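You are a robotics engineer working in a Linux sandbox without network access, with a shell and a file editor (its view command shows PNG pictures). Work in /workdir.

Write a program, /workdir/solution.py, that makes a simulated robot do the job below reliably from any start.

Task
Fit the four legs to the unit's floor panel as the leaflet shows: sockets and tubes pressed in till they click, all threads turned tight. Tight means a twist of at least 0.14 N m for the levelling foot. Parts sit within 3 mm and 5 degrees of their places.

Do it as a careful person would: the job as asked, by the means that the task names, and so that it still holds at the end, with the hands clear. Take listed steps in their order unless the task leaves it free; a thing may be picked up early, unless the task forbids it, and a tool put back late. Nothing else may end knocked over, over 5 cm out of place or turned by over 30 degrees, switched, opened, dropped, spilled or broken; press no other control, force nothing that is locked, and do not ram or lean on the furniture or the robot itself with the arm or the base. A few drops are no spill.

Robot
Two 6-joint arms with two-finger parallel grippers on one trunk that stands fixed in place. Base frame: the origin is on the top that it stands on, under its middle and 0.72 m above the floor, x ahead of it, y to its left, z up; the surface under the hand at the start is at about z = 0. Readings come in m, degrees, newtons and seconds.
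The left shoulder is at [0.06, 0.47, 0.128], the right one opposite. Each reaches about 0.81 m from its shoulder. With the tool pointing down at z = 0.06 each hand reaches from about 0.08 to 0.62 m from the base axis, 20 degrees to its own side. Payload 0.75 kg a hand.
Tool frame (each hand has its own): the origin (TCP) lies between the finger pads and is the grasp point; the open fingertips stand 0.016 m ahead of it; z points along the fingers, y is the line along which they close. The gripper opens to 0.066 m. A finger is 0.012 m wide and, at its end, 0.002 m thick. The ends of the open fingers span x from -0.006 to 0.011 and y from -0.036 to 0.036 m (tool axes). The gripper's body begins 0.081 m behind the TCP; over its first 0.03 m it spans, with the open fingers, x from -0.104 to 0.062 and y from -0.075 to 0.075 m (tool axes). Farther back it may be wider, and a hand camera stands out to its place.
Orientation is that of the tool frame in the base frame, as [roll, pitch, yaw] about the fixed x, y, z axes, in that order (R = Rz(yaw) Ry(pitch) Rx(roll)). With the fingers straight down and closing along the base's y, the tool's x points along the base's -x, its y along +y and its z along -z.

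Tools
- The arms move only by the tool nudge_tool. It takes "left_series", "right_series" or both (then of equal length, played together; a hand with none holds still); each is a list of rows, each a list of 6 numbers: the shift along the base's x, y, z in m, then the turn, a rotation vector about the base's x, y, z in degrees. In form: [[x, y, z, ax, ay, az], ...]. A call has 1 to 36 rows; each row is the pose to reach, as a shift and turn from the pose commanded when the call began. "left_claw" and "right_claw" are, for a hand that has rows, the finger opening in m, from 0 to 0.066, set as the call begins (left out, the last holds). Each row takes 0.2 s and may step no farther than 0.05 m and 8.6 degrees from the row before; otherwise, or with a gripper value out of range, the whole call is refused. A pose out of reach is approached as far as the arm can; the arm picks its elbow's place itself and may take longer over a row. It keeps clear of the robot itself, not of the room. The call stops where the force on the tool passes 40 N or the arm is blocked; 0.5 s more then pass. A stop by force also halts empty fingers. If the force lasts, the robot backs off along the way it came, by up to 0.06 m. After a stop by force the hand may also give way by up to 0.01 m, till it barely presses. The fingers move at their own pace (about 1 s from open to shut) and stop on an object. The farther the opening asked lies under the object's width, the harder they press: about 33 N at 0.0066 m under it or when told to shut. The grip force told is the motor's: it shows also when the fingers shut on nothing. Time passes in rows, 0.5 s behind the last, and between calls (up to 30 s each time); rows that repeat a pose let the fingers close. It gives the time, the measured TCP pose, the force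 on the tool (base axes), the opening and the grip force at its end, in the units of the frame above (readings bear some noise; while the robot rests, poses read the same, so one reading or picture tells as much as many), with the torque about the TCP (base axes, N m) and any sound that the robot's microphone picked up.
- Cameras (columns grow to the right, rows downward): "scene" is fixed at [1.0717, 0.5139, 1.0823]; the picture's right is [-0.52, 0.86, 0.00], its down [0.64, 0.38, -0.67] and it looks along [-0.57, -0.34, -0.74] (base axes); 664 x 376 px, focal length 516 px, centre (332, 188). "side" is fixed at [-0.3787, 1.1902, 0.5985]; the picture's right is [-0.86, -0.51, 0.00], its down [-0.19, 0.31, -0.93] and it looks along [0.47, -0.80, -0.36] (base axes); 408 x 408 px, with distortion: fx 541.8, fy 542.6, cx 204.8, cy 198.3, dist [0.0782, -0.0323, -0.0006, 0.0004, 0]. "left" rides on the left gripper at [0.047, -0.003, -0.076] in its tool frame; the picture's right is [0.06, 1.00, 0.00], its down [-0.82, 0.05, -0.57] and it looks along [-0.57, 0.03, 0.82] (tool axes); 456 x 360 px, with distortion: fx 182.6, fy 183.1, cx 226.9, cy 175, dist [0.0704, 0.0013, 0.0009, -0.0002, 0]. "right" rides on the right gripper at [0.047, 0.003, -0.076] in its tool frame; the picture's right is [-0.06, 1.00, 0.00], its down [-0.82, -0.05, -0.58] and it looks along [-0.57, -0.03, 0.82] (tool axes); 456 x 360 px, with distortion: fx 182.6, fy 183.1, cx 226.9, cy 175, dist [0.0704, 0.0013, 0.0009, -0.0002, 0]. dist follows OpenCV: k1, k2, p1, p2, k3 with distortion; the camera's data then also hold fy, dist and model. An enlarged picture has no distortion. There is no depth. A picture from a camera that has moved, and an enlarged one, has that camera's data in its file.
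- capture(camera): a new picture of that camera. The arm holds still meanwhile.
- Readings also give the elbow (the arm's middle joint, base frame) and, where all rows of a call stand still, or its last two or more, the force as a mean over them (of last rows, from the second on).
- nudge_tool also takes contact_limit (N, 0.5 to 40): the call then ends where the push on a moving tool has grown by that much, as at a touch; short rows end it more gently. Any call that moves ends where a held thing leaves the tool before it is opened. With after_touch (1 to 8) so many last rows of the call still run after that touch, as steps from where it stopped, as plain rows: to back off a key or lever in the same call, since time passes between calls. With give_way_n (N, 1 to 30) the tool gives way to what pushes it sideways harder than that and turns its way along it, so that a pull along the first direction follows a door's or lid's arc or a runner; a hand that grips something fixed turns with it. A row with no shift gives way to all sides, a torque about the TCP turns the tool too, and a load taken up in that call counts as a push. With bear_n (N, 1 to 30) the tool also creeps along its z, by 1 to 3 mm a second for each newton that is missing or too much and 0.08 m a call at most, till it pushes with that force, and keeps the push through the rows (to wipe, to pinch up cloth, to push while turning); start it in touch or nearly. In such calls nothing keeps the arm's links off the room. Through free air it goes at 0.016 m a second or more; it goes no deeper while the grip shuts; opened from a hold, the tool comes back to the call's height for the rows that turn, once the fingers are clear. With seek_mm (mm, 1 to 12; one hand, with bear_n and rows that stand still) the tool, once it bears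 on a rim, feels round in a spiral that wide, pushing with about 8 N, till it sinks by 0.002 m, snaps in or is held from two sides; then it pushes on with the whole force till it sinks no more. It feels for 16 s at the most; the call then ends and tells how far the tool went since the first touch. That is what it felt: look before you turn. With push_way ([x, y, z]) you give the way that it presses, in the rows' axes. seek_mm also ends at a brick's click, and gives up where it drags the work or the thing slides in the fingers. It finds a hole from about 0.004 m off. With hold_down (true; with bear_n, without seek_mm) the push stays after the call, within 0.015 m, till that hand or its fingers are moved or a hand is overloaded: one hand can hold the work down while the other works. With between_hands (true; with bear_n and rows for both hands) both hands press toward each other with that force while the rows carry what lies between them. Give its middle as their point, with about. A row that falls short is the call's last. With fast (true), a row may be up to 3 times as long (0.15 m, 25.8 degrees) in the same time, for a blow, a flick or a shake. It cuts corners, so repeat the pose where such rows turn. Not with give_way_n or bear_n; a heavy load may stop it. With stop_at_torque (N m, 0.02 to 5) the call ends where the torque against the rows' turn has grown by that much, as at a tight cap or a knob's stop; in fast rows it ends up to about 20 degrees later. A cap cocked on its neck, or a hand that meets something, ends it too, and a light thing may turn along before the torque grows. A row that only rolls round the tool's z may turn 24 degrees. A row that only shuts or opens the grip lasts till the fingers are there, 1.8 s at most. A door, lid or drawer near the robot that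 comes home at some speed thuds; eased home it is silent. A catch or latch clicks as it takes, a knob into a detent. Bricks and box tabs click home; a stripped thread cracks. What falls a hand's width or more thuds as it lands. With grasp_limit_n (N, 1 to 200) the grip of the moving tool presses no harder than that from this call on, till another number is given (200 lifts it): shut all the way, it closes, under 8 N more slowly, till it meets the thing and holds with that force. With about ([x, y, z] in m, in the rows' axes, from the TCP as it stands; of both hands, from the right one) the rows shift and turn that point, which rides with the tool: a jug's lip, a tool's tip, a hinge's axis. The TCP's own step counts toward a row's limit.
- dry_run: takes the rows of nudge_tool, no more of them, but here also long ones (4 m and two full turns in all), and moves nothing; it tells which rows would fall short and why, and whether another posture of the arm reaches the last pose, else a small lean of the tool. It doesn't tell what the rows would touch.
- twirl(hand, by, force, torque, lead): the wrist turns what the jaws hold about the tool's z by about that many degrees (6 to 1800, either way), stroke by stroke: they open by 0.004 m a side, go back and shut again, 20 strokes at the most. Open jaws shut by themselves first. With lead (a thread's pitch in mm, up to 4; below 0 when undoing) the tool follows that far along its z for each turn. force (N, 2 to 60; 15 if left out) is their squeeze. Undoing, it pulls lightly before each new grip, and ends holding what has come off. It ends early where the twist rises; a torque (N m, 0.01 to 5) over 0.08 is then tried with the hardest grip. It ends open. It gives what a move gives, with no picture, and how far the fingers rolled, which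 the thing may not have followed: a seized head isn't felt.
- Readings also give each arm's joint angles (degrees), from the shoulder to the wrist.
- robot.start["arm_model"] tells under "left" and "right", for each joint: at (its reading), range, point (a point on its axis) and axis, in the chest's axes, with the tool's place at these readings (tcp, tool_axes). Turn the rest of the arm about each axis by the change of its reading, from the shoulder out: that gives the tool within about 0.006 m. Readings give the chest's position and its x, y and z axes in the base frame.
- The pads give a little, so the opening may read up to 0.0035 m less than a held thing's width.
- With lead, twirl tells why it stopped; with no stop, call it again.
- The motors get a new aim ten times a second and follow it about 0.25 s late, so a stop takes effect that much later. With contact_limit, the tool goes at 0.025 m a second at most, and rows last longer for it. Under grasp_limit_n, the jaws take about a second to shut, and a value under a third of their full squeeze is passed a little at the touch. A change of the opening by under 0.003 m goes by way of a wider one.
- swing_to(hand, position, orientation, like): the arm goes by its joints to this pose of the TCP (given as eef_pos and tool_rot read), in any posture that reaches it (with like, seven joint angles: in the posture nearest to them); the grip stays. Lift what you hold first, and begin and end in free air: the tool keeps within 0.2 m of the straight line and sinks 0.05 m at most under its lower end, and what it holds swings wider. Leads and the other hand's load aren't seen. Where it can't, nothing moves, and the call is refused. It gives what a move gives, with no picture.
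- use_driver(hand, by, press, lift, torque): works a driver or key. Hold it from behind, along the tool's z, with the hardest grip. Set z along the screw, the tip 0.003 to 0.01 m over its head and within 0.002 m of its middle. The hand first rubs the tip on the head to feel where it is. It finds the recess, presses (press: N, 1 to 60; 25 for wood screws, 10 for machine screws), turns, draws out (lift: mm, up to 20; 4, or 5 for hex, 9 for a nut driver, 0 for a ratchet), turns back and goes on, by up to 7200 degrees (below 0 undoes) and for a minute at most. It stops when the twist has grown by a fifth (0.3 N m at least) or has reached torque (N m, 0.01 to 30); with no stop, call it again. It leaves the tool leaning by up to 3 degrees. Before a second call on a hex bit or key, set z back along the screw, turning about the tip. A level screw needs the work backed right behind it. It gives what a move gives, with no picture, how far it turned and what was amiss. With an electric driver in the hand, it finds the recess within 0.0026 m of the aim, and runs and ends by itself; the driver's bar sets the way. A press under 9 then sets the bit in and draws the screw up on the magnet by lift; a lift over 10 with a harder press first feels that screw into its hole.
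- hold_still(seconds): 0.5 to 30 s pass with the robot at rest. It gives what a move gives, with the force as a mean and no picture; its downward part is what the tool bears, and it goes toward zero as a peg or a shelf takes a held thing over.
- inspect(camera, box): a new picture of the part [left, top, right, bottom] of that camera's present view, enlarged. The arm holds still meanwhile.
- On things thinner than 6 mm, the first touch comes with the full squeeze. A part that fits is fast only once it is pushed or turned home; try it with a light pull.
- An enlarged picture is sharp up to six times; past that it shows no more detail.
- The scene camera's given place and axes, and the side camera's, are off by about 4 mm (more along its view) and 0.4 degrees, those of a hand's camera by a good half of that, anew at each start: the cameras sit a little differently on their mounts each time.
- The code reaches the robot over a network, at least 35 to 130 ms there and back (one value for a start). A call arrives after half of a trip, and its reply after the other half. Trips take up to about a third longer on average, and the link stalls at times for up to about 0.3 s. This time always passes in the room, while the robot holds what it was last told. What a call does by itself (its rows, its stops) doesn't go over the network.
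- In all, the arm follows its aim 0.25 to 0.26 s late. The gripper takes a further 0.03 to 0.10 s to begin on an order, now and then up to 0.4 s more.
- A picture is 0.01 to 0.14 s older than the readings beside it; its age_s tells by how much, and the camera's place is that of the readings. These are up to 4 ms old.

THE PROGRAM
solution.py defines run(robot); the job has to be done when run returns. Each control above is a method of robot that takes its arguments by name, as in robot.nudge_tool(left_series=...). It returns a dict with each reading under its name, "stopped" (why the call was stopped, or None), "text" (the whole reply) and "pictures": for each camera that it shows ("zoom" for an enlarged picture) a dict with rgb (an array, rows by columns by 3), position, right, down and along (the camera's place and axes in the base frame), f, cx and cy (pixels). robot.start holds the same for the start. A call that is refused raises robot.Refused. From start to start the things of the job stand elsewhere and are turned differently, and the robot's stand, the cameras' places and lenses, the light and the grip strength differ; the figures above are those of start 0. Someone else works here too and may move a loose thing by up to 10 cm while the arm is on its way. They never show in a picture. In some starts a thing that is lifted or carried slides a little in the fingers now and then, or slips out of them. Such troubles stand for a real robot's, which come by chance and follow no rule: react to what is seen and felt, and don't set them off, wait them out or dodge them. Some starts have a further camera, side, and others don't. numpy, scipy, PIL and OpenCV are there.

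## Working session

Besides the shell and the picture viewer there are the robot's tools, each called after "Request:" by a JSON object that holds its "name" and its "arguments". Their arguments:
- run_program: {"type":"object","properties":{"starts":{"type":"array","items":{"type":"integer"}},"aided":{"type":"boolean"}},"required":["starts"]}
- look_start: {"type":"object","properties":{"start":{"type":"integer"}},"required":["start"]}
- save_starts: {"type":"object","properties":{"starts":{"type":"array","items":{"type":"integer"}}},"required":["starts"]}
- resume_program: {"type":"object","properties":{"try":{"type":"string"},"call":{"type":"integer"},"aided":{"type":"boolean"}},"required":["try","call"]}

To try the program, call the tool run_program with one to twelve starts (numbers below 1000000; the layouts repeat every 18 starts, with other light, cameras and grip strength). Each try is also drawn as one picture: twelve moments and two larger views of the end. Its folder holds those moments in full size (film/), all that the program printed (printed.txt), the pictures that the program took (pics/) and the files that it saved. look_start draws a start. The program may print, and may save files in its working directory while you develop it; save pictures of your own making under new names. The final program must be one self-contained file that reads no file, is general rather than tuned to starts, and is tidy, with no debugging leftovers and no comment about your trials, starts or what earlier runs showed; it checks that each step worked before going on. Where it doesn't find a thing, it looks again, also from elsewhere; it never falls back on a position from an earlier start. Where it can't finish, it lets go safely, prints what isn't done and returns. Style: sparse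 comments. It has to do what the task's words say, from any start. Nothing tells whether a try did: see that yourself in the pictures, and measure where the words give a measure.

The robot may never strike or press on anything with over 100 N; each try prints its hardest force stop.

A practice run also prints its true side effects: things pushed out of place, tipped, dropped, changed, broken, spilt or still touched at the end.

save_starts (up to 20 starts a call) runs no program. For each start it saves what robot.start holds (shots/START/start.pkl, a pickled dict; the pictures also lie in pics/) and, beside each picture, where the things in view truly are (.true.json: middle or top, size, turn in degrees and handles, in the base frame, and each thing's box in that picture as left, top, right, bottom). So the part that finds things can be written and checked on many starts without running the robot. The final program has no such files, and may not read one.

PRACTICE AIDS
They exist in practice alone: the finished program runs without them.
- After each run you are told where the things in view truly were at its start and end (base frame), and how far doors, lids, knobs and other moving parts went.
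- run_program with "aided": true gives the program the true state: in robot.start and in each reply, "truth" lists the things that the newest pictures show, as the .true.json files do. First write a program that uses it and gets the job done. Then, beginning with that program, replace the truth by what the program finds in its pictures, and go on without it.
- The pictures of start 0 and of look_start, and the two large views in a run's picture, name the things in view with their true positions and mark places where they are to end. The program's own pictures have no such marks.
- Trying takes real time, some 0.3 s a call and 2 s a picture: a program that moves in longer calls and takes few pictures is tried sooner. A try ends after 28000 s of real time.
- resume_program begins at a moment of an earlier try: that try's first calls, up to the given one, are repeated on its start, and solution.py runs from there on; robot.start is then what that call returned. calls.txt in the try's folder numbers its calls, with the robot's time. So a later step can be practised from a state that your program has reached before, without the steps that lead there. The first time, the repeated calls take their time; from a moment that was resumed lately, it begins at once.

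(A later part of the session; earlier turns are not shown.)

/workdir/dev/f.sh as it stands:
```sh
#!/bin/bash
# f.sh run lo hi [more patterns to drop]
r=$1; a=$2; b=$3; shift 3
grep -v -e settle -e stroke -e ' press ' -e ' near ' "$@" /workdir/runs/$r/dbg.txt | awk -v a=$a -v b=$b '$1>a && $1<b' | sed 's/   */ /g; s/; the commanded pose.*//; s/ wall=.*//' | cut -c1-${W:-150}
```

Request:
{"name": "run_program", "arguments": {"starts": [20016,20035,20054,20073,20092,20111,20130,20149,20168,20187,20206,20225]}}

```text
start 20016: the program ran to its end; ended at 1191 s after 672 calls; force stops 0; side effects: none; picture: runs/025_start20016/film.png
truly, at the start (base frame, m): unit floor panel middle [0.252, 0.018, 0.009], turned 1.0 degrees; leg socket middle [0.203, 0.257, 0.02], turned -99.0 degrees; leg tube middle [0.466, 0.303, 0.045], turned 153.0 degrees; levelling foot middle [0.507, 0.379, 0.018], turned -89.0 degrees; leg socket middle [0.438, -0.362, 0.02], turned 176.0 degrees; leg tube middle [0.501, -0.279, 0.045], turned -42.0 degrees; levelling foot middle [0.359, -0.299, 0.018], turned 87.0 degrees; leg socket middle [0.23, 0.401, 0.02], turned 13.0 degrees; leg tube middle [0.321, 0.47, 0.045], turned 108.0 degrees; levelling foot middle [0.101, 0.209, 0.018], turned 120.0 degrees; leg socket middle [0.119, -0.211, 0.02], turned -134.0 degrees; leg tube middle [0.314, -0.196, 0.045], turned -166.0 degrees; levelling foot middle [0.241, -0.354, 0.018], turned -89.0 degrees; leaflet middle [0.608, 0.06, 0.092], turned -91.0 degrees; spoon rest middle [0.327, -0.438, 0.025], turned 0.0 degrees; spoon rest middle [0.235, -0.438, 0.025], turned 0.0 degrees
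truly, at the end (base frame, m): unit floor panel middle [0.251, 0.017, 0.009], turned 1.0 degrees; leg socket middle [0.11, 0.096, 0.028], turned -89.0 degrees; leg tube middle [0.39, 0.099, 0.069], turned 76.0 degrees; levelling foot middle [0.11, 0.096, 0.112], turned -132.0 degrees; leg socket middle [0.112, -0.064, 0.028], turned 91.0 degrees; leg tube middle [0.112, -0.064, 0.069], turned 15.0 degrees; levelling foot middle [0.392, -0.061, 0.112], turned 180.0 degrees; leg socket middle [0.39, 0.099, 0.028], turned -89.0 degrees; leg tube middle [0.11, 0.096, 0.069], turned 18.0 degrees; levelling foot middle [0.39, 0.099, 0.112], turned 144.0 degrees; leg socket middle [0.392, -0.061, 0.028], turned -89.0 degrees; leg tube middle [0.392, -0.061, 0.069], turned -137.0 degrees; levelling foot middle [0.112, -0.064, 0.112], turned -90.0 degrees; cross divider middle [0.315, -0.51, 0.027], turned 0.0 degrees; spoon rest middle [0.327, -0.438, 0.025], turned 0.0 degrees; spoon rest middle [0.235, -0.438, 0.025], turned 0.0 degrees
250 Setback: the foot has turned in the fingers
359 Setback: the foot has turned in the fingers
461 Setback: the foot has turned in the fingers
571 Setback: the foot has turned in the fingers

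start 20035: the program ran to its end; ended at 1089 s after 617 calls; force stops 0; side effects: none; picture: runs/025_start20035/film.png
truly, at the start (base frame, m): unit floor panel middle [0.353, 0.048, 0.009], turned -93.0 degrees; leg socket middle [0.049, 0.281, 0.02], turned 16.0 degrees; leg tube middle [0.363, 0.46, 0.045], turned 91.0 degrees; levelling foot middle [0.426, 0.298, 0.018], turned 110.0 degrees; leg socket middle [0.346, -0.324, 0.02], turned -109.0 degrees; leg tube middle [0.403, -0.245, 0.045], turned 160.0 degrees; levelling foot middle [0.293, -0.198, 0.018], turned 133.0 degrees; leg socket middle [0.182, 0.408, 0.02], turned 11.0 degrees; leg tube middle [0.219, 0.313, 0.045], turned -36.0 degrees; levelling foot middle [0.298, 0.342, 0.018], turned 167.0 degrees; leg socket middle [0.082, -0.275, 0.02], turned -109.0 degrees; leg tube middle [0.5, -0.378, 0.045], turned -49.0 degrees; levelling foot middle [0.172, -0.05, 0.018], turned -177.0 degrees; spoon rest middle [0.419, -0.438, 0.025], turned 0.0 degrees; spoon rest middle [0.327, -0.438, 0.025], turned 0.0 degrees; cross divider middle [0.315, -0.51, 0.027], turned 0.0 degrees
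truly, at the end (base frame, m): unit floor panel middle [0.352, 0.048, 0.009], turned -93.0 degrees; leg socket middle [0.28, 0.192, 0.028], turned 87.0 degrees; leg tube middle [0.44, 0.183, 0.069], turned -14.0 degrees; levelling foot middle [0.44, 0.183, 0.112], turned 111.0 degrees; leg socket middle [0.425, -0.096, 0.028], turned -3.0 degrees; leg tube middle [0.425, -0.096, 0.069], turned -114.0 degrees; levelling foot middle [0.425, -0.096, 0.112], turned 102.0 degrees; leg socket middle [0.44, 0.183, 0.028], turned 177.0 degrees; leg tube middle [0.28, 0.192, 0.069], turned -42.0 degrees; levelling foot middle [0.28, 0.192, 0.112], turned 135.0 degrees; leg socket middle [0.265, -0.088, 0.028], turned -93.0 degrees; leg tube middle [0.265, -0.088, 0.069], turned -33.0 degrees; levelling foot middle [0.265, -0.088, 0.112], turned 93.0 degrees; cross divider middle [0.315, -0.51, 0.027], turned 0.0 degrees; spoon rest middle [0.235, -0.438, 0.025], turned 0.0 degrees; spoon rest middle [0.327, -0.438, 0.025], turned 0.0 degrees
79 Setback: the socket has turned in the fingers

start 20054: the program ran to its end; ended at 1014 s after 561 calls; force stops 0; side effects: none; picture: runs/025_start20054/film.png
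truly, at the start (base frame, m): unit floor panel middle [0.319, 0.053, 0.009], turned -90.0 degrees; leg socket middle [0.465, 0.419, 0.02], turned 139.0 degrees; leg tube middle [0.348, 0.331, 0.045], turned -91.0 degrees; levelling foot middle [0.369, 0.431, 0.018], turned 2.0 degrees; leg socket middle [0.095, -0.084, 0.02], turned -72.0 degrees; leg tube middle [0.267, -0.177, 0.045], turned -168.0 degrees; levelling foot middle [0.101, 0.031, 0.018], turned 55.0 degrees; leg socket middle [0.258, 0.3, 0.02], turned -75.0 degrees; leg tube middle [0.158, 0.283, 0.045], turned -135.0 degrees; levelling foot middle [0.244, 0.39, 0.018], turned 166.0 degrees; leg socket middle [0.606, -0.278, 0.02], turned 93.0 degrees; leg tube middle [0.155, -0.239, 0.045], turned 172.0 degrees; levelling foot middle [0.258, -0.359, 0.018], turned 124.0 degrees; leaflet middle [0.581, 0.071, 0.092], turned -83.0 degrees
truly, at the end (base frame, m): unit floor panel middle [0.318, 0.052, 0.009], turned -90.0 degrees; leg socket middle [0.238, 0.192, 0.028], turned 90.0 degrees; leg tube middle [0.238, 0.192, 0.069], turned -150.0 degrees; levelling foot middle [0.238, 0.192, 0.112], turned -29.0 degrees; leg socket middle [0.399, -0.088, 0.028], turned 0.0 degrees; leg tube middle [0.239, -0.088, 0.069], turned -154.0 degrees; levelling foot middle [0.399, -0.088, 0.112], turned 8.0 degrees; leg socket middle [0.398, 0.192, 0.028], turned -180.0 degrees; leg tube middle [0.398, 0.192, 0.069], turned -178.0 degrees; levelling foot middle [0.398, 0.192, 0.112], turned 165.0 degrees; leg socket middle [0.239, -0.088, 0.028], turned -180.0 degrees; leg tube middle [0.399, -0.088, 0.069], turned 173.0 degrees; levelling foot middle [0.239, -0.088, 0.112], turned 81.0 degrees; cross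 divider middle [0.315, -0.51, 0.027], turned 0.0 degrees; spoon rest middle [0.235, -0.438, 0.025], turned 0.0 degrees; spoon rest middle [0.327, -0.438, 0.025], turned 0.0 degrees

start 20073: the program ran to its end; ended at 1011 s after 577 calls; force stops 0; side effects: none; picture: runs/025_start20073/film.png
truly, at the start (base frame, m): unit floor panel middle [0.311, -0.005, 0.009], turned -92.0 degrees; leg socket middle [0.286, 0.397, 0.02], turned -16.0 degrees; leg tube middle [0.352, 0.269, 0.045], turned 170.0 degrees; levelling foot middle [0.146, 0.272, 0.018], turned 78.0 degrees; leg socket middle [0.302, -0.421, 0.02], turned -96.0 degrees; leg tube middle [0.516, -0.447, 0.045], turned -141.0 degrees; levelling foot middle [0.439, -0.325, 0.018], turned -129.0 degrees; leg socket middle [0.24, 0.287, 0.02], turned 137.0 degrees; leg tube middle [0.43, 0.283, 0.045], turned 71.0 degrees; levelling foot middle [0.595, 0.278, 0.018], turned 168.0 degrees; leg socket middle [0.265, -0.315, 0.02], turned -132.0 degrees; leg tube middle [0.114, -0.297, 0.045], turned 148.0 degrees; levelling foot middle [0.379, -0.238, 0.018], turned -9.0 degrees; leaflet middle [0.597, -0.025, 0.092], turned -91.0 degrees; spoon rest middle [0.327, -0.488, 0.025], turned 0.0 degrees; spoon rest middle [0.235, -0.488, 0.025], turned 0.0 degrees
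truly, at the end (base frame, m): unit floor panel middle [0.311, -0.005, 0.009], turned -92.0 degrees; leg socket middle [0.235, 0.137, 0.028], turned -2.0 degrees; leg tube middle [0.235, 0.137, 0.069], turned 77.0 degrees; levelling foot middle [0.395, 0.132, 0.112], turned 88.0 degrees; leg socket middle [0.386, -0.148, 0.028], turned -92.0 degrees; leg tube middle [0.226, -0.143, 0.069], turned -99.0 degrees; levelling foot middle [0.386, -0.148, 0.112], turned -130.0 degrees; leg socket middle [0.395, 0.132, 0.028], turned 88.0 degrees; leg tube middle [0.395, 0.132, 0.069], turned 42.0 degrees; levelling foot middle [0.235, 0.137, 0.112], turned -18.0 degrees; leg socket middle [0.226, -0.143, 0.028], turned -92.0 degrees; leg tube middle [0.386, -0.148, 0.069], turned 150.0 degrees; levelling foot middle [0.226, -0.143, 0.112], turned 125.0 degrees; spoon rest middle [0.235, -0.488, 0.025], turned 0.0 degrees; spoon rest middle [0.327, -0.488, 0.025], turned 0.0 degrees; cross divider middle [0.315, -0.56, 0.027], turned 0.0 degrees

start 20092: the program ran to its end; ended at 1099 s after 624 calls; force stops 0; side effects: none; picture: runs/025_start20092/film.png
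truly, at the start (base frame, m): unit floor panel middle [0.244, 0.227, 0.009], turned -11.0 degrees; leg socket middle [0.209, 0.497, 0.02], turned -168.0 degrees; leg tube middle [0.28, 0.454, 0.045], turned -95.0 degrees; levelling foot middle [0.363, 0.434, 0.018], turned 177.0 degrees; leg socket middle [0.101, 0.002, 0.02], turned 21.0 degrees; leg tube middle [0.156, -0.088, 0.045], turned -156.0 degrees; levelling foot middle [0.245, 0.017, 0.018], turned -109.0 degrees; leg socket middle [0.31, 0.58, 0.02], turned 131.0 degrees; leg tube middle [0.429, 0.608, 0.045], turned 72.0 degrees; levelling foot middle [0.136, 0.599, 0.018], turned -55.0 degrees; leg socket middle [0.457, -0.003, 0.02], turned -87.0 degrees; leg tube middle [0.363, -0.045, 0.045], turned -7.0 degrees; levelling foot middle [0.342, -0.128, 0.018], turned -76.0 degrees; cross divider middle [0.315, -0.354, 0.027], turned 0.0 degrees; long divider middle [0.45, -0.61, 0.027], turned -90.0 degrees; long divider middle [0.492, -0.61, 0.027], turned -90.0 degrees
truly, at the end (base frame, m): unit floor panel middle [0.243, 0.229, 0.009], turned -11.0 degrees; leg socket middle [0.091, 0.177, 0.028], turned -11.0 degrees; leg tube middle [0.091, 0.177, 0.069], turned -63.0 degrees; levelling foot middle [0.366, 0.124, 0.112], turned -148.0 degrees; leg socket middle [0.12, 0.334, 0.028], turned -101.0 degrees; leg tube middle [0.396, 0.281, 0.069], turned -109.0 degrees; levelling foot middle [0.396, 0.281, 0.112], turned -93.0 degrees; leg socket middle [0.396, 0.281, 0.028], turned -11.0 degrees; leg tube middle [0.366, 0.124, 0.069], turned -40.0 degrees; levelling foot middle [0.12, 0.334, 0.112], turned 164.0 degrees; leg socket middle [0.366, 0.124, 0.028], turned -101.0 degrees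; leg tube middle [0.12, 0.334, 0.069], turned -3.0 degrees; levelling foot middle [0.091, 0.177, 0.112], turned -108.0 degrees; cross divider middle [0.315, -0.354, 0.027], turned 0.0 degrees; oak drawer insert middle [0.295, -0.61, 0.028], turned -90.0 degrees; cross divider middle [0.315, -0.31, 0.027], turned 0.0 degrees
238 Setback: a tube did not click home

start 20111: the program ran to its end; ended at 1114 s after 599 calls; force stops 0; side effects: none; picture: runs/025_start20111/film.png
truly, at the start (base frame, m): unit floor panel middle [0.293, 0.021, 0.009], turned -1.0 degrees; leg socket middle [0.207, 0.218, 0.02], turned -9.0 degrees; leg tube middle [0.412, 0.484, 0.045], turned 38.0 degrees; levelling foot middle [0.299, 0.351, 0.018], turned -128.0 degrees; leg socket middle [0.348, -0.343, 0.02], turned -68.0 degrees; leg tube middle [0.172, -0.324, 0.045], turned 1.0 degrees; levelling foot middle [0.462, -0.203, 0.018], turned -35.0 degrees; leg socket middle [0.548, 0.343, 0.02], turned -91.0 degrees; leg tube middle [0.295, 0.473, 0.045], turned 31.0 degrees; levelling foot middle [0.388, 0.306, 0.018], turned -92.0 degrees; leg socket middle [0.454, -0.338, 0.02], turned 114.0 degrees; leg tube middle [0.305, -0.153, 0.045], turned -125.0 degrees; levelling foot middle [0.262, -0.291, 0.018], turned 23.0 degrees; leaflet middle [0.608, 0.031, 0.092], turned -91.0 degrees; spoon rest middle [0.327, -0.438, 0.025], turned 0.0 degrees; spoon rest middle [0.235, -0.438, 0.025], turned 0.0 degrees
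truly, at the end (base frame, m): unit floor panel middle [0.275, 0.015, 0.009], turned -8.0 degrees; leg socket middle [0.147, 0.113, 0.028], turned -8.0 degrees; leg tube middle [0.147, 0.113, 0.069], turned -46.0 degrees; levelling foot middle [0.423, 0.076, 0.113], turned -90.0 degrees; leg socket middle [0.125, -0.045, 0.028], turned -98.0 degrees; leg tube middle [0.125, -0.045, 0.069], turned 24.0 degrees; levelling foot middle [0.403, -0.083, 0.112], turned 46.0 degrees; leg socket middle [0.424, 0.075, 0.028], turned 82.0 degrees; leg tube middle [0.424, 0.075, 0.069], turned -108.0 degrees; levelling foot middle [0.147, 0.113, 0.112], turned -88.0 degrees; leg socket middle [0.403, -0.083, 0.028], turned 172.0 degrees; leg tube middle [0.403, -0.083, 0.069], turned -89.0 degrees; levelling foot middle [0.125, -0.045, 0.112], turned 45.0 degrees; cross divider middle [0.315, -0.51, 0.027], turned 0.0 degrees; spoon rest middle [0.235, -0.438, 0.025], turned 0.0 degrees; spoon rest middle [0.327, -0.438, 0.025], turned 0.0 degrees

start 20130: the program ran to its end; ended at 1330 s after 708 calls; force stops 0; side effects: none; picture: runs/025_start20130/film.png
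truly, at the start (base frame, m): unit floor panel middle [0.249, 0.06, 0.009], turned 1.0 degrees; leg socket middle [0.458, 0.322, 0.02], turned -124.0 degrees; leg tube middle [0.28, 0.377, 0.045], turned 51.0 degrees; levelling foot middle [0.197, 0.29, 0.018], turned -52.0 degrees; leg socket middle [0.218, -0.161, 0.02], turned 81.0 degrees; leg tube middle [0.293, -0.217, 0.045], turned 99.0 degrees; levelling foot middle [0.136, -0.332, 0.018], turned 78.0 degrees; leg socket middle [0.192, 0.388, 0.02], turned 85.0 degrees; leg tube middle [0.351, 0.32, 0.045], turned -166.0 degrees; levelling foot middle [0.541, 0.432, 0.018], turned 174.0 degrees; leg socket middle [0.417, -0.359, 0.02], turned 85.0 degrees; leg tube middle [0.341, -0.15, 0.045], turned -107.0 degrees; levelling foot middle [0.448, -0.273, 0.018], turned -144.0 degrees; leaflet middle [0.557, 0.013, 0.092], turned -94.0 degrees; spoon rest middle [0.235, -0.438, 0.025], turned 0.0 degrees; spoon rest middle [0.327, -0.438, 0.025], turned 0.0 degrees
truly, at the end (base frame, m): unit floor panel middle [0.244, 0.037, 0.009], turned -6.0 degrees; leg socket middle [0.374, -0.058, 0.028], turned 174.0 degrees; leg tube middle [0.392, 0.101, 0.069], turned -14.0 degrees; levelling foot middle [0.113, 0.132, 0.112], turned -88.0 degrees; leg socket middle [0.096, -0.027, 0.028], turned -6.0 degrees; leg tube middle [0.096, -0.027, 0.069], turned 68.0 degrees; levelling foot middle [0.374, -0.058, 0.112], turned -3.0 degrees; leg socket middle [0.113, 0.132, 0.028], turned 84.0 degrees; leg tube middle [0.113, 0.132, 0.069], turned -143.0 degrees; levelling foot middle [0.392, 0.101, 0.112], turned 120.0 degrees; leg socket middle [0.392, 0.101, 0.028], turned -6.0 degrees; leg tube middle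 [0.374, -0.058, 0.069], turned -97.0 degrees; levelling foot middle [0.096, -0.027, 0.112], turned -180.0 degrees; cross divider middle [0.315, -0.51, 0.027], turned 0.0 degrees; spoon rest middle [0.235, -0.438, 0.025], turned 0.0 degrees; spoon rest middle [0.327, -0.438, 0.025], turned 0.0 degrees
129 Setback: what looked like a socket is none

start 20149: the program ran to its end; ended at 999 s after 564 calls; force stops 0; side effects: none; picture: runs/025_start20149/film.png
truly, at the start (base frame, m): unit floor panel middle [0.254, 0.037, 0.009], turned 87.0 degrees; leg socket middle [0.386, 0.362, 0.02], turned 154.0 degrees; leg tube middle [0.456, 0.258, 0.045], turned 16.0 degrees; levelling foot middle [0.259, 0.346, 0.018], turned -138.0 degrees; leg socket middle [0.437, -0.17, 0.02], turned -10.0 degrees; leg tube middle [0.561, -0.238, 0.045], turned 93.0 degrees; levelling foot middle [0.26, -0.354, 0.018], turned 94.0 degrees; leg socket middle [0.13, 0.293, 0.02], turned 125.0 degrees; leg tube middle [0.447, 0.101, 0.045], turned -101.0 degrees; levelling foot middle [0.477, 0.381, 0.018], turned 179.0 degrees; leg socket middle [0.257, -0.254, 0.02], turned 93.0 degrees; leg tube middle [0.401, -0.305, 0.045], turned -43.0 degrees; levelling foot middle [0.143, -0.238, 0.018], turned 50.0 degrees; leaflet middle [0.601, 0.038, 0.092], turned -90.0 degrees; spoon rest middle [0.235, -0.438, 0.025], turned 0.0 degrees; spoon rest middle [0.327, -0.438, 0.025], turned 0.0 degrees
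truly, at the end (base frame, m): unit floor panel middle [0.254, 0.037, 0.009], turned 87.0 degrees; leg socket middle [0.18, 0.18, 0.028], turned -3.0 degrees; leg tube middle [0.34, 0.173, 0.069], turned -63.0 degrees; levelling foot middle [0.18, 0.18, 0.112], turned 145.0 degrees; leg socket middle [0.327, -0.107, 0.028], turned -3.0 degrees; leg tube middle [0.167, -0.099, 0.069], turned -135.0 degrees; levelling foot middle [0.327, -0.107, 0.112], turned 93.0 degrees; leg socket middle [0.34, 0.173, 0.028], turned 87.0 degrees; leg tube middle [0.18, 0.18, 0.069], turned -10.0 degrees; levelling foot middle [0.34, 0.173, 0.112], turned 163.0 degrees; leg socket middle [0.167, -0.099, 0.028], turned 87.0 degrees; leg tube middle [0.327, -0.107, 0.069], turned -1.0 degrees; levelling foot middle [0.167, -0.099, 0.112], turned 65.0 degrees; cross divider middle [0.315, -0.51, 0.027], turned 0.0 degrees; spoon rest middle [0.327, -0.438, 0.025], turned 0.0 degrees; spoon rest middle [0.235, -0.438, 0.025], turned 0.0 degrees

start 20168: the program ran to its end; ended at 1123 s after 630 calls; force stops 0; side effects: none; picture: runs/025_start20168/film.png
truly, at the start (base frame, m): unit floor panel middle [0.263, 0.077, 0.009], turned 179.0 degrees; leg socket middle [0.451, 0.296, 0.02], turned 54.0 degrees; leg tube middle [0.235, 0.272, 0.045], turned 108.0 degrees; levelling foot middle [0.339, 0.26, 0.018], turned -32.0 degrees; leg socket middle [0.247, -0.278, 0.02], turned 4.0 degrees; leg tube middle [0.186, -0.35, 0.045], turned -80.0 degrees; levelling foot middle [0.154, -0.173, 0.018], turned -85.0 degrees; leg socket middle [0.127, 0.35, 0.02], turned 118.0 degrees; leg tube middle [0.499, 0.437, 0.045], turned 106.0 degrees; levelling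 foot middle [0.287, 0.348, 0.018], turned -169.0 degrees; leg socket middle [0.375, -0.227, 0.02], turned 37.0 degrees; leg tube middle [0.512, -0.248, 0.045], turned -98.0 degrees; levelling foot middle [0.25, -0.143, 0.018], turned -54.0 degrees; leaflet middle [0.596, 0.108, 0.092], turned -89.0 degrees
truly, at the end (base frame, m): unit floor panel middle [0.251, 0.052, 0.009], turned 170.0 degrees; leg socket middle [0.403, 0.105, 0.028], turned -100.0 degrees; leg tube middle [0.403, 0.105, 0.069], turned 65.0 degrees; levelling foot middle [0.402, 0.105, 0.112], turned -55.0 degrees; leg socket middle [0.098, -0.001, 0.028], turned -100.0 degrees; leg tube middle [0.098, -0.001, 0.069], turned -89.0 degrees; levelling foot middle [0.374, -0.052, 0.112], turned 179.0 degrees; leg socket middle [0.128, 0.156, 0.028], turned 80.0 degrees; leg tube middle [0.128, 0.156, 0.069], turned -68.0 degrees; levelling foot middle [0.128, 0.156, 0.112], turned 140.0 degrees; leg socket middle [0.374, -0.052, 0.028], turned -100.0 degrees; leg tube middle [0.374, -0.052, 0.069], turned -124.0 degrees; levelling foot middle [0.098, -0.001, 0.112], turned -92.0 degrees; cross divider middle [0.315, -0.51, 0.027], turned 0.0 degrees; spoon rest middle [0.235, -0.438, 0.025], turned 0.0 degrees; spoon rest middle [0.327, -0.438, 0.025], turned 0.0 degrees
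228 Setback: a tube did not click home

start 20187: the program ran to its end; ended at 1143 s after 624 calls; force stops 0; side effects: none; picture: runs/025_start20187/film.png
truly, at the start (base frame, m): unit floor panel middle [0.281, 0.119, 0.009], turned -164.0 degrees; leg socket middle [0.25, 0.348, 0.02], turned 40.0 degrees; leg tube middle [0.144, 0.334, 0.045], turned -76.0 degrees; levelling foot middle [0.367, 0.353, 0.018], turned 79.0 degrees; leg socket middle [0.068, -0.191, 0.02], turned 116.0 degrees; leg tube middle [0.374, -0.161, 0.045], turned -120.0 degrees; levelling foot middle [0.249, -0.131, 0.018], turned 107.0 degrees; leg socket middle [0.233, 0.486, 0.02], turned 138.0 degrees; leg tube middle [0.152, 0.551, 0.055], turned 120.0 degrees; levelling foot middle [0.448, 0.47, 0.018], turned 152.0 degrees; leg socket middle [0.523, -0.281, 0.02], turned 83.0 degrees; leg tube middle [0.461, -0.126, 0.045], turned -48.0 degrees; levelling foot middle [0.159, -0.131, 0.018], turned -133.0 degrees; cross divider middle [0.315, -0.454, 0.027], turned 0.0 degrees; cross divider middle [0.315, -0.41, 0.027], turned 0.0 degrees; spoon rest middle [0.419, -0.338, 0.025], turned 0.0 degrees
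truly, at the end (base frame, m): unit floor panel middle [0.265, 0.134, 0.009], turned -160.0 degrees; leg socket middle [0.106, 0.161, 0.028], turned 20.0 degrees; leg tube middle [0.106, 0.161, 0.069], turned -86.0 degrees; levelling foot middle [0.106, 0.161, 0.112], turned -78.0 degrees; leg socket middle [0.162, 0.011, 0.028], turned 110.0 degrees; leg tube middle [0.162, 0.011, 0.069], turned -84.0 degrees; levelling foot middle [0.424, 0.108, 0.112], turned 154.0 degrees; leg socket middle [0.369, 0.258, 0.028], turned 20.0 degrees; leg tube middle [0.369, 0.258, 0.069], turned 30.0 degrees; levelling foot middle [0.369, 0.258, 0.112], turned 80.0 degrees; leg socket middle [0.424, 0.108, 0.028], turned 110.0 degrees; leg tube middle [0.424, 0.108, 0.069], turned -59.0 degrees; levelling foot middle [0.162, 0.011, 0.112], turned -145.0 degrees; cross divider middle [0.315, -0.454, 0.027], turned 0.0 degrees; cross divider middle [0.315, -0.41, 0.027], turned 0.0 degrees; spoon rest middle [0.235, -0.338, 0.025], turned 0.0 degrees

start 20206: the program ran to its end; ended at 1109 s after 640 calls; force stops 0; side effects: none; picture: runs/025_start20206/film.png
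truly, at the start (base frame, m): unit floor panel middle [0.346, 0.021, 0.009], turned -89.0 degrees; leg socket middle [0.555, 0.35, 0.02], turned -66.0 degrees; leg tube middle [0.316, 0.257, 0.045], turned -88.0 degrees; levelling foot middle [0.118, 0.343, 0.018], turned 156.0 degrees; leg socket middle [0.499, -0.267, 0.02], turned -31.0 degrees; leg tube middle [0.371, -0.312, 0.045], turned -167.0 degrees; levelling foot middle [0.252, -0.285, 0.018], turned -65.0 degrees; leg socket middle [0.285, 0.465, 0.02], turned -72.0 degrees; leg tube middle [0.132, 0.245, 0.045], turned -16.0 degrees; levelling foot middle [0.113, 0.164, 0.018], turned 51.0 degrees; leg socket middle [0.099, 0.015, 0.02], turned -55.0 degrees; leg tube middle [0.498, -0.399, 0.045], turned -22.0 degrees; levelling foot middle [0.248, -0.373, 0.018], turned -92.0 degrees; leaflet middle [0.596, 0.057, 0.092], turned -95.0 degrees; spoon rest middle [0.327, -0.438, 0.025], turned 0.0 degrees; spoon rest middle [0.419, -0.438, 0.025], turned 0.0 degrees
truly, at the end (base frame, m): unit floor panel middle [0.345, 0.021, 0.009], turned -89.0 degrees; leg socket middle [0.422, 0.162, 0.028], turned 91.0 degrees; leg tube middle [0.262, 0.159, 0.069], turned -100.0 degrees; levelling foot middle [0.262, 0.159, 0.112], turned -137.0 degrees; leg socket middle [0.267, -0.121, 0.028], turned 1.0 degrees; leg tube middle [0.427, -0.118, 0.069], turned -164.0 degrees; levelling foot middle [0.427, -0.118, 0.112], turned -67.0 degrees; leg socket middle [0.262, 0.159, 0.028], turned -179.0 degrees; leg tube middle [0.422, 0.162, 0.069], turned -43.0 degrees; levelling foot middle [0.422, 0.162, 0.112], turned 112.0 degrees; leg socket middle [0.427, -0.118, 0.028], turned 91.0 degrees; leg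 tube middle [0.267, -0.121, 0.069], turned 11.0 degrees; levelling foot middle [0.267, -0.121, 0.112], turned -134.0 degrees; cross divider middle [0.315, -0.51, 0.027], turned 0.0 degrees; spoon rest middle [0.235, -0.438, 0.025], turned 0.0 degrees; spoon rest middle [0.327, -0.438, 0.025], turned 0.0 degrees
455 Setback: the foot has turned in the fingers

start 20225: the program ran to its end; ended at 1021 s after 597 calls; force stops 0; side effects: none; picture: runs/025_start20225/film.png
truly, at the start (base frame, m): unit floor panel middle [0.333, 0.001, 0.009], turned -85.0 degrees; leg socket middle [0.266, 0.277, 0.02], turned 94.0 degrees; leg tube middle [0.147, 0.182, 0.045], turned -47.0 degrees; levelling foot middle [0.516, 0.272, 0.018], turned 116.0 degrees; leg socket middle [0.549, -0.409, 0.02], turned -123.0 degrees; leg tube middle [0.423, -0.229, 0.045], turned -173.0 degrees; levelling foot middle [0.302, -0.345, 0.018], turned -101.0 degrees; leg socket middle [0.184, 0.365, 0.02], turned -49.0 degrees; leg tube middle [0.408, 0.332, 0.045], turned -64.0 degrees; levelling foot middle [0.28, 0.376, 0.018], turned -69.0 degrees; leg socket middle [0.073, -0.325, 0.02], turned -175.0 degrees; leg tube middle [0.485, -0.314, 0.045], turned -167.0 degrees; levelling foot middle [0.35, -0.252, 0.018], turned -77.0 degrees; leaflet middle [0.599, -0.01, 0.092], turned -90.0 degrees; spoon rest middle [0.327, -0.488, 0.025], turned 0.0 degrees; spoon rest middle [0.235, -0.488, 0.025], turned 0.0 degrees
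truly, at the end (base frame, m): unit floor panel middle [0.331, 0.001, 0.009], turned -85.0 degrees; leg socket middle [0.24, 0.134, 0.028], turned 95.0 degrees; leg tube middle [0.4, 0.147, 0.069], turned -64.0 degrees; levelling foot middle [0.4, 0.147, 0.112], turned -60.0 degrees; leg socket middle [0.422, -0.132, 0.028], turned 5.0 degrees; leg tube middle [0.422, -0.132, 0.069], turned -169.0 degrees; levelling foot middle [0.263, -0.145, 0.112], turned -98.0 degrees; leg socket middle [0.4, 0.147, 0.028], turned -85.0 degrees; leg tube middle [0.24, 0.134, 0.069], turned -106.0 degrees; levelling foot middle [0.24, 0.134, 0.112], turned -109.0 degrees; leg socket middle [0.263, -0.145, 0.028], turned -175.0 degrees; leg tube middle [0.263, -0.145, 0.069], turned -104.0 degrees; levelling foot middle [0.422, -0.132, 0.112], turned -119.0 degrees; spoon rest middle [0.235, -0.488, 0.025], turned 0.0 degrees; spoon rest middle [0.327, -0.488, 0.025], turned 0.0 degrees; cross divider middle [0.315, -0.56, 0.027], turned 0.0 degrees
255 Setback: what looked like a foot is none
```

```bash
cd /workdir/dev; cp -r ../src src_v7; python3 endchk.py ../runs/025*; W=150 ./f.sh 025_start20016 236 290; echo; W=150 ./f.sh 025_start20206 440 490; echo; W=150 ./f.sh 025_start20035 60 110
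```

```text
../runs/025_start20016
../runs/025_start20035
../runs/025_start20054
../runs/025_start20073
../runs/025_start20092
../runs/025_start20111
../runs/025_start20130
../runs/025_start20149
../runs/025_start20168
../runs/025_start20187
../runs/025_start20206
../runs/025_start20225
238 on leg True [-1.01 2.67 0.16 1.73 0.57 -0.09] 181 0.89
238 CK foot [0.1 0.21] left 1 left t=401
239 option cost 0.15 of 0.15 0 polar [-81.18 0.26 0.03 60. 0. 0. ]
243 table fit foot [-2.4 -1.78 0.12] tilt 1 0.18
246 gripped 0.0533 [ 0.67 -0.97 0.86] 33.0
248 option cost 0.01 of 0.01 32 polar [-82.86 0.38 0.13 -5.03 -0.72 -0.36]
250 held fit [ 3.27 0.17 35.04] [ 0.26 0.17 0.19 0.72 -0.54 0.34] 0.10 0.0533
250 held fit [-15.48 0.02 29.77] [-18.5 0.02 -5.08 1.71 -45.78 1.73] 0.09 0.0533
250 !! Setback: the foot has turned in the fingers
256 option cost 0.52 of 0.52 0 polar [-45.48 0.35 0.03 47.57 -32.35 31.81]
258 held fit [-15.04 1.14 29.77] [ 0.44 1.12 0. -1.13 1.63 -4.38] 0.07 0.053
258 held fit [ 3.47 0.27 34.83] [18.95 0.25 5.06 -0.75 45.51 -3.33] 0.36 0.053
262 lower 1 [-0.25 1.03 -0.01 -0.14 -0.02 0.06] [1.5, -0.5, 7.9] 0.053 []
264 CK foot [ 0.24 -0.35] right 2 right t=449
266 option cost 0.40 of 0.40 0 polar [33.27 0.22 0.03 45. 0. 0. ]
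270 table fit foot [-0.49 -0.05 -0.73] tilt 0 0.32
272 gripped 0.053 [ 0.59 -0.09 0.12] 33.5
274 option cost 0.03 of 0.03 32 polar [83.02 0.41 0.13 9.87 0.05 -0.33]
276 held fit [ 0.98 -0.32 34.84] [-1.09 -0.32 0.73 -0.12 -0.49 0.38] 0.27 0.053
281 lower 1 [ 0.06 -0.04 11.94 -0.06 -0.04 0.02] [0.6, 1.3, 5.4] 0.053 []
286 on leg True [-0.21 -0.48 12.63 0.37 -0.42 -0.01] 187 0.61

444 on leg True [ 0.12 0.37 -0.54 -0.35 0.25 0.01] 278 0.77
444 CK foot [ 0.25 -0.28] right 0 right t=754
445 option cost 0.01 of 0.01 0 polar [ 44.04 0.27 0.03 -15. 0. 0. ]
449 table fit foot [ 0. -0.55 0.15] tilt 0 0.34
451 gripped 0.0532 [-1.13 -0.51 -0.63] 33.1
453 option cost 0.05 of 0.05 32 polar [ 43.64 0.51 0.13 -26.02 -0. -0.26]
455 held fit [ 0.58 -0.07 31.55] [-0.11 -0.07 -1.83 1.71 -0.11 0.8 ] 0.12 0.0521
455 held fit [19.19 -0.68 11.58] [ 18.49 -0.68 -21.8 0.78 96.14 -5.5 ] 0.22 0.0521
455 !! Setback: the foot has turned in the fingers
461 option cost 9.06 of 9.06 0 polar [33.25 0.34 0.04 7.51 1.29 -6.18]
463 held fit [18.62 0.15 11.58] [-0.56 0.82 -0. 0.13 1.5 3.66] 0.27 0.0521
466 lower 1 [-0.72 -0.83 -2.7 -0.21 0.09 0. ] [-0.3, 0.3, 2.9] 0.0521 []
468 CK foot [0.12 0.16] left 1 left t=790
470 option cost 0.00 of 0.00 0 polar [-79.62 0.31 0.03 0. 0. 0. ]
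474 table fit foot [-2.32 0.43 0.82] tilt 2 0.13
476 gripped 0.0532 [0.35 1.79 0.26] 32.6
478 option cost 0.01 of 0.01 32 polar [-40.39 0.48 0.13 21.84 0.31 -1.74]
480 held fit [-0.11 -0.26 35.28] [-0.26 -0.26 1.02 1.31 -1.23 0.21] 0.21 0.0532
483 lower 1 [-0.71 -0.67 12.09 -0.19 0.14 0.03] [2.3, -1.9, 6.8] 0.0532 []
488 on leg True [-0.2 -0.96 12.2 0.04 0.21 0.01] 238 0.73

61 survey [('f', 0.172, -0.048), ('t', 0.404, -0.24), ('f', 0.42, 0.304), ('s', 0.348, -0.32), ('f', 0.296, 0.348), ('t', 0.5, -0.372), ('f', 0.296, -
61 CK socket [0.18 0.41] left 0 left t=98
69 option cost 1.53 of 0.52 32 polar [-51.51 0.35 0.04 20.65 -3.53 9.36]
73 table fit socket [-1.93 2.24 0.41] tilt 1 0.29
75 gripped 0.0413 [ 0.95 -0.24 0.4 ] 32.0
77 option cost 0.00 of 0.00 32 polar [-51.42 0.35 0.04 8.94 -1.63 9.13]
79 held fit [-8.36 0.91 38.85] [ -5.18 0.91 3.82 -1.18 -11.93 -3.19] -0.06 0.0406
79 held fit [-18.38 -0.26 29.68] [-15.2 -0.26 -5.36 1.73 -33.48 -3.8 ] 0.28 0.0406
79 !! Setback: the socket has turned in the fingers
85 option cost 0.08 of 0.08 0 polar [-54.97 0.46 0.05 -50.48 32.76 27.46]
87 held fit [-18.54 -0.55 29.67] [-0.16 -0.29 -0.01 0.8 -0.18 -0.02] 0.30 0.0406
91 lower 1 [-0.59 -0.87 -0.95 -0.37 0.14 0.06] [1.7, -4.7, 4.5] 0.0406 []
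93 CK socket [ 0.08 -0.27] right 1 right t=153
96 option cost 0.03 of 0.03 32 polar [61.97 0.44 0.04 18.35 0. 0. ]
100 table fit socket [-0.58 -0.43 1.38] tilt 1 0.30
102 gripped 0.0408 [ 0.58 0.3 -0.27] 31.5
104 option cost 0.04 of 0.04 32 polar [62.15 0.44 0.04 37.08 0.19 -0.58]
106 held fit [ 2.8 0.56 35.19] [ 0.41 0.56 0.46 -0.06 0.05 0.07] 0.29 0.0408
```

```bash
cd /workdir/dev; W=190 ./f.sh 025_start20092 215 262; echo; W=190 ./f.sh 025_start20168 208 252; echo; W=330 ./f.sh 025_start20130 55 215 -e lower -e 'on leg'; echo;  W=330 ./f.sh 025_start20225 55 64; W=330 ./f.sh 025_start20225 225 290 -e lower -e 'on leg'
```

```text
218 table fit tube [-0.16 2.35 -0.36] tilt 0 0.35
220 gripped 0.0336 [ 0.54 -0.55 0.89] 31.5
222 option cost 0.19 of 0.19 32 polar [-48.33 0.46 0.07 -4.57 -0.07 -0.12]
224 held fit [ 1.88 0. 50.4 ] [-0.06 0. 2.52 -0.12 1.01 0.15] 0.07 0.0333
224 held fit [ 1.58 0.2 56.47] [-0.37 0.2 8.58 0.78 10.84 3.29] 0.17 0.0333
228 lower 5 [ 0.12 0.54 16.97 0.21 0.03 -0.05] [0.2, -1.8, 5.0] 0.0333 []
229 lower 6 [ 2.72 -2.62 3.39 -0.42 -0.51 -0.1 ] [4.2, -4.1, 6.4] 0.0333 []
230 lower 14 [ 3.02 -2.82 0.51 -0.34 -0.46 -0.2 ] [5.2, -6.4, 16.1] 0.0333 []
231 lower 20 [ 2.14 -2.16 -0.2 -0.37 -0.55 -0.02] [7.7, -9.2, 10.9] 0.0333 []
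232 lower 26 [ 2.29 -2.3 -1.42 -0.3 -0.55 -0.3 ] [5.6, -8.0, 24.9] 0.0333 []
233 lower 32 [ 2.44 -2.28 -3.37 -0.27 -0.5 -0.25] [8.2, -10.9, 25.3] 0.0333 []
234 lower 14 [ 2.28 -2.36 -3.86 -0.36 -0.4 -0.16] [7.8, -9.6, 8.5] 0.0333 []
238 on leg True [ 0.14 -1.06 2.4 -1.22 -1.71 0.02] 178 0.87
238 !! Setback: a tube did not click home
246 option cost 0.24 of 0.24 0 polar [-48.35 0.46 0.07 60. 0. 0. ]
248 on leg True [-0.17 0.09 1.49 -0.31 -1.34 -0.07] 162 0.91
250 gripped 0.0333 [ 0.09 -0.36 0.67] 31.8
251 lower 14 [ 0.22 0.14 -0.16 -0.08 -0.09 0.05] [-0.8, 1.0, 16.4] 0.0333 ['heard: snap']
252 lower 20 [ 0.94 0.35 -0.73 -0.1 -0.16 0.07] [-1.1, 0.5, 22.3] 0.0333 []
253 lower 26 [ 1.17 0.55 -0.88 -0.06 -0.23 0.05] [2.3, -0.9, 32.1] 0.0333 []
254 lower 32 [ 1.24 0.64 -1.03 0.07 -0.35 0.07] [0.9, -0.6, 35.8] 0.0333 []
255 lower 14 [ 1.16 0.69 -0.83 0.06 -0.25 0.06] [-3.7, 3.3, 17.6] 0.0333 []
259 on leg True [ 0.52 0.33 -0.24 0.2 -0.3 -0. ] 168 0.91
259 CK tube [ 0.16 -0.08] left 0 left t=417
260 option cost 0.53 of 0.53 0 polar [-80.17 0.56 0.05 -45. 0. 0. ]

210 gripped 0.0334 [-0.47 0.85 0.11] 32.5
212 option cost 0.00 of 0.00 32 polar [-78.24 0.32 0.07 -0.47 0.16 0.07]
215 held fit [ 2.41 0.02 48.95] [-0.46 0.02 1.84 -0.23 0.7 -0.56] 0.14 0.0334
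215 held fit [ 2.03 0.12 55.17] [-0.84 0.12 8.06 -0.15 10.93 0.47] 0.23 0.0334
218 lower 5 [-0.66 0.99 17.29 0.27 0.26 0.32] [0.3, -1.2, 4.7] 0.0334 []
219 lower 6 [ 0.71 -2.4 3.37 -0.48 -0.3 -0.17] [2.0, -5.7, 5.7] 0.0334 []
220 lower 14 [ 0.72 -2.61 0.68 -0.66 0.24 0.52] [0.9, -1.7, 17.6] 0.0334 []
221 lower 20 [ 0.84 -2.91 -0.44 -0.6 0.14 0.37] [3.3, -8.1, 18.0] 0.0334 []
222 lower 26 [ 0.75 -3.13 -1.72 -0.53 0.18 0.42] [4.4, -9.4, 20.6] 0.0334 []
223 lower 32 [ 0.6 -2.84 -3.17 -0.48 0.15 0.14] [4.9, -13.6, 20.5] 0.0334 []
224 lower 14 [ 0.67 -1.99 -5.14 -0.31 0.05 0.17] [3.5, -10.7, 9.9] 0.0334 []
228 on leg True [-0.49 3.96 2.71 1.12 0.49 -0.04] 187 0.85
228 !! Setback: a tube did not click home
236 option cost 0.10 of 0.10 0 polar [-78.19 0.32 0.07 45. 0. 0. ]
238 on leg True [ 0.68 -0.24 1.43 -1.11 -0.15 0.03] 171 0.93
240 gripped 0.0334 [-1.17 0.37 -0.78] 33.0
241 lower 14 [ 0.17 0.18 -0.1 -0.02 0.02 0.05] [0.8, -0.1, 22.9] 0.0334 ['heard: snap']
242 lower 20 [ 0.2 0.16 -0.09 -0.03 0.07 0.13] [1.2, 3.6, 27.9] 0.0334 []
243 lower 26 [ 0.28 0.07 -0.51 -0.12 0.08 0.16] [2.0, 2.6, 32.9] 0.0334 []
244 lower 32 [ 0.26 -0.11 -1.43 -0.22 0.15 0.43] [4.4, -0.5, 32.7] 0.0334 []
245 lower 14 [ 0.28 -0.08 -1.48 -0.24 0.25 0.35] [0.5, 2.4, 18.3] 0.0334 []
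249 on leg True [ 0.33 -0.6 -0.05 -0.42 -0.18 0.01] 174 0.92
249 CK tube [ 0.52 -0.25] right 3 right t=420
251 option cost 0.03 of 0.03 0 polar [53.76 0.58 0.05 30. 0. 0. ]

61 survey [('f', 0.448, -0.272), ('t', 0.348, 0.32), ('s', 0.456, 0.324), ('s', 0.22, -0.16), ('s', 0.42, -0.356), ('t', 0.292, -0.216), ('t', 0.276, 0.38), ('t', 0.34, -0.148), ('f', 0.536, 0.436), ('s', 0.188, 0.388), ('f', 0.136, -0.332), ('f', 0.196, 0.292)] leaflet [0.47 0.02]
61 CK socket [0.19 0.39] left 1 left t=100
64 option cost 0.36 of 0.36 32 polar [-82.11 0.34 0.04 -38.64 0. 0. ]
68 table fit socket [ 1.34 -0.74 -0.41] tilt 0 0.30
70 gripped 0.0418 [ 0.2 -0.09 -0.74] 33.2
72 option cost 0.08 of 0.08 32 polar [-81.78 0.34 0.04 55.87 -0.2 -0.11]
74 held fit [ 2.47 -0.49 34.54] [ 0.34 -0.49 0.28 0.23 0.27 0.28] 0.29 0.0418
83 CK socket [ 0.22 -0.16] right 2 right t=145
86 option cost 0.03 of 0.03 32 polar [83.43 0.45 0.04 11.14 0. 0. ]
90 table fit socket [-1.22 -0.25 -0.13] tilt 0 0.30
92 gripped 0.0409 [ 0.49 -0.91 0.56] 32.7
94 option cost 0.85 of 0.85 32 polar [ 83.35 0.45 0.04 -70.63 -0.24 0.05]
96 held fit [-0.16 -0.47 36.2 ] [-1.27 -0.47 0.64 0.58 -0.79 0.26] 0.26 0.0409
105 CK socket [0.46 0.32] left 0 left t=181
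108 option cost 0.28 of 0.28 32 polar [-45. 0.46 0.04 -18.3 0. 0. ]
112 table fit socket [0. 0. 0.] tilt 0 -0.70
114 option cost 0.35 of 0.35 32 polar [-45. 0.46 0.04 -3.3 0. 0. ]
118 table fit socket [0. 0. 0.] tilt 0 -0.70
120 option cost 0.56 of 0.56 32 polar [-45. 0.46 0.04 26.7 0. 0. ]
124 table fit socket [0. 0. 0.] tilt 0 -0.70
126 option cost 0.56 of 0.56 32 polar [-45. 0.46 0.04 11.7 0. 0. ]
129 moved [0.46 0.32 0. ] [0.54 0.31 0. ]
129 !! Setback: what looked like a socket is none
136 CK socket [ 0.42 -0.36] right 0 left t=230
138 option cost 0.57 of 0.57 0 polar [17.59 0.38 0.04 75. 0. 0. ]
142 table fit socket [-0.55 -0.06 -0.46] tilt 0 0.30
144 gripped 0.0414 [ 0.62 -0.47 0.22] 32.8
146 option cost 0.00 of 0.00 0 polar [67.28 0.5 0.05 2.81 -0.19 0.02]
148 held fit [ 1.29 -0.4 35.76] [-0.18 -0.4 0.54 0.53 -0.02 0.19] 0.30 0.0414
153 CK socket [ 0.25 -0.01] left 0 left t=259
156 option cost 0.01 of 0.01 32 polar [-45.01 0.46 0.04 -6.26 0. 0. ]
160 table fit socket [-0.55 -2.23 -0.42] tilt 0 0.30
162 gripped 0.0416 [-1.19 -0.38 1.32] 33.3
164 option cost 0.50 of 0.50 32 polar [-45.17 0.46 0.04 -69.08 -0.13 0.24]
166 held fit [ 2.06 -0.47 36.27] [ 0.45 -0.47 -0.05 0.3 0.21 0.08] 0.29 0.0416

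61 survey [('f', 0.512, 0.272), ('t', 0.404, 0.332), ('t', 0.42, -0.228), ('f', 0.348, -0.248), ('f', 0.276, 0.376), ('t', 0.484, -0.312), ('f', 0.304, -0.344), ('s', 0.264, 0.276), ('t', 0.144, 0.184), ('s', 0.548, -0.404), ('s', 0.18, 0.364), ('s', 0.072, -0.324)] leaflet [ 0.5 -0.01]
61 CK socket [ 0.07 -0.32] right 3 right t=99
63 option cost 0.52 of 0.52 32 polar [57.86 0.38 0.04 32.37 0. 0. ]
235 CK foot [ 0.3 -0.34] right 3 right t=372
236 option cost 0.00 of 0.00 0 polar [27.26 0.27 0.03 0. 0. 0. ]
240 table fit foot [0. 0. 0.] tilt 0 -0.45
241 option cost 0.12 of 0.12 0 polar [27.26 0.27 0.03 60. 0. 0. ]
245 table fit foot [0. 0. 0.] tilt 0 -0.45
246 option cost 0.18 of 0.18 0 polar [ 27.26 0.27 0.03 -45. 0. 0. ]
250 table fit foot [0. 0. 0.] tilt 0 -0.45
251 option cost 0.43 of 0.43 0 polar [ 27.26 0.27 0.03 105. 0. 0. ]
255 table fit foot [0. 0. 0.] tilt 0 -0.45
255 !! Setback: what looked like a foot is none
262 CK foot [ 0.22 -0.35] right 3 right t=417
263 option cost 0.34 of 0.34 0 polar [37.96 0.2 0.03 15. 0. 0. ]
267 table fit foot [-1.98 -1.79 1.32] tilt 0 0.39
269 gripped 0.0532 [-1.48 -0.02 -0.66] 33.0
271 option cost 0.00 of 0.00 32 polar [57.94 0.39 0.13 -3.17 0.04 -0.2 ]
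273 held fit [ 0.45 -0.08 33.97] [-0.48 -0.08 0.62 -0.21 -0.43 -0.49] 0.40 0.0532
```

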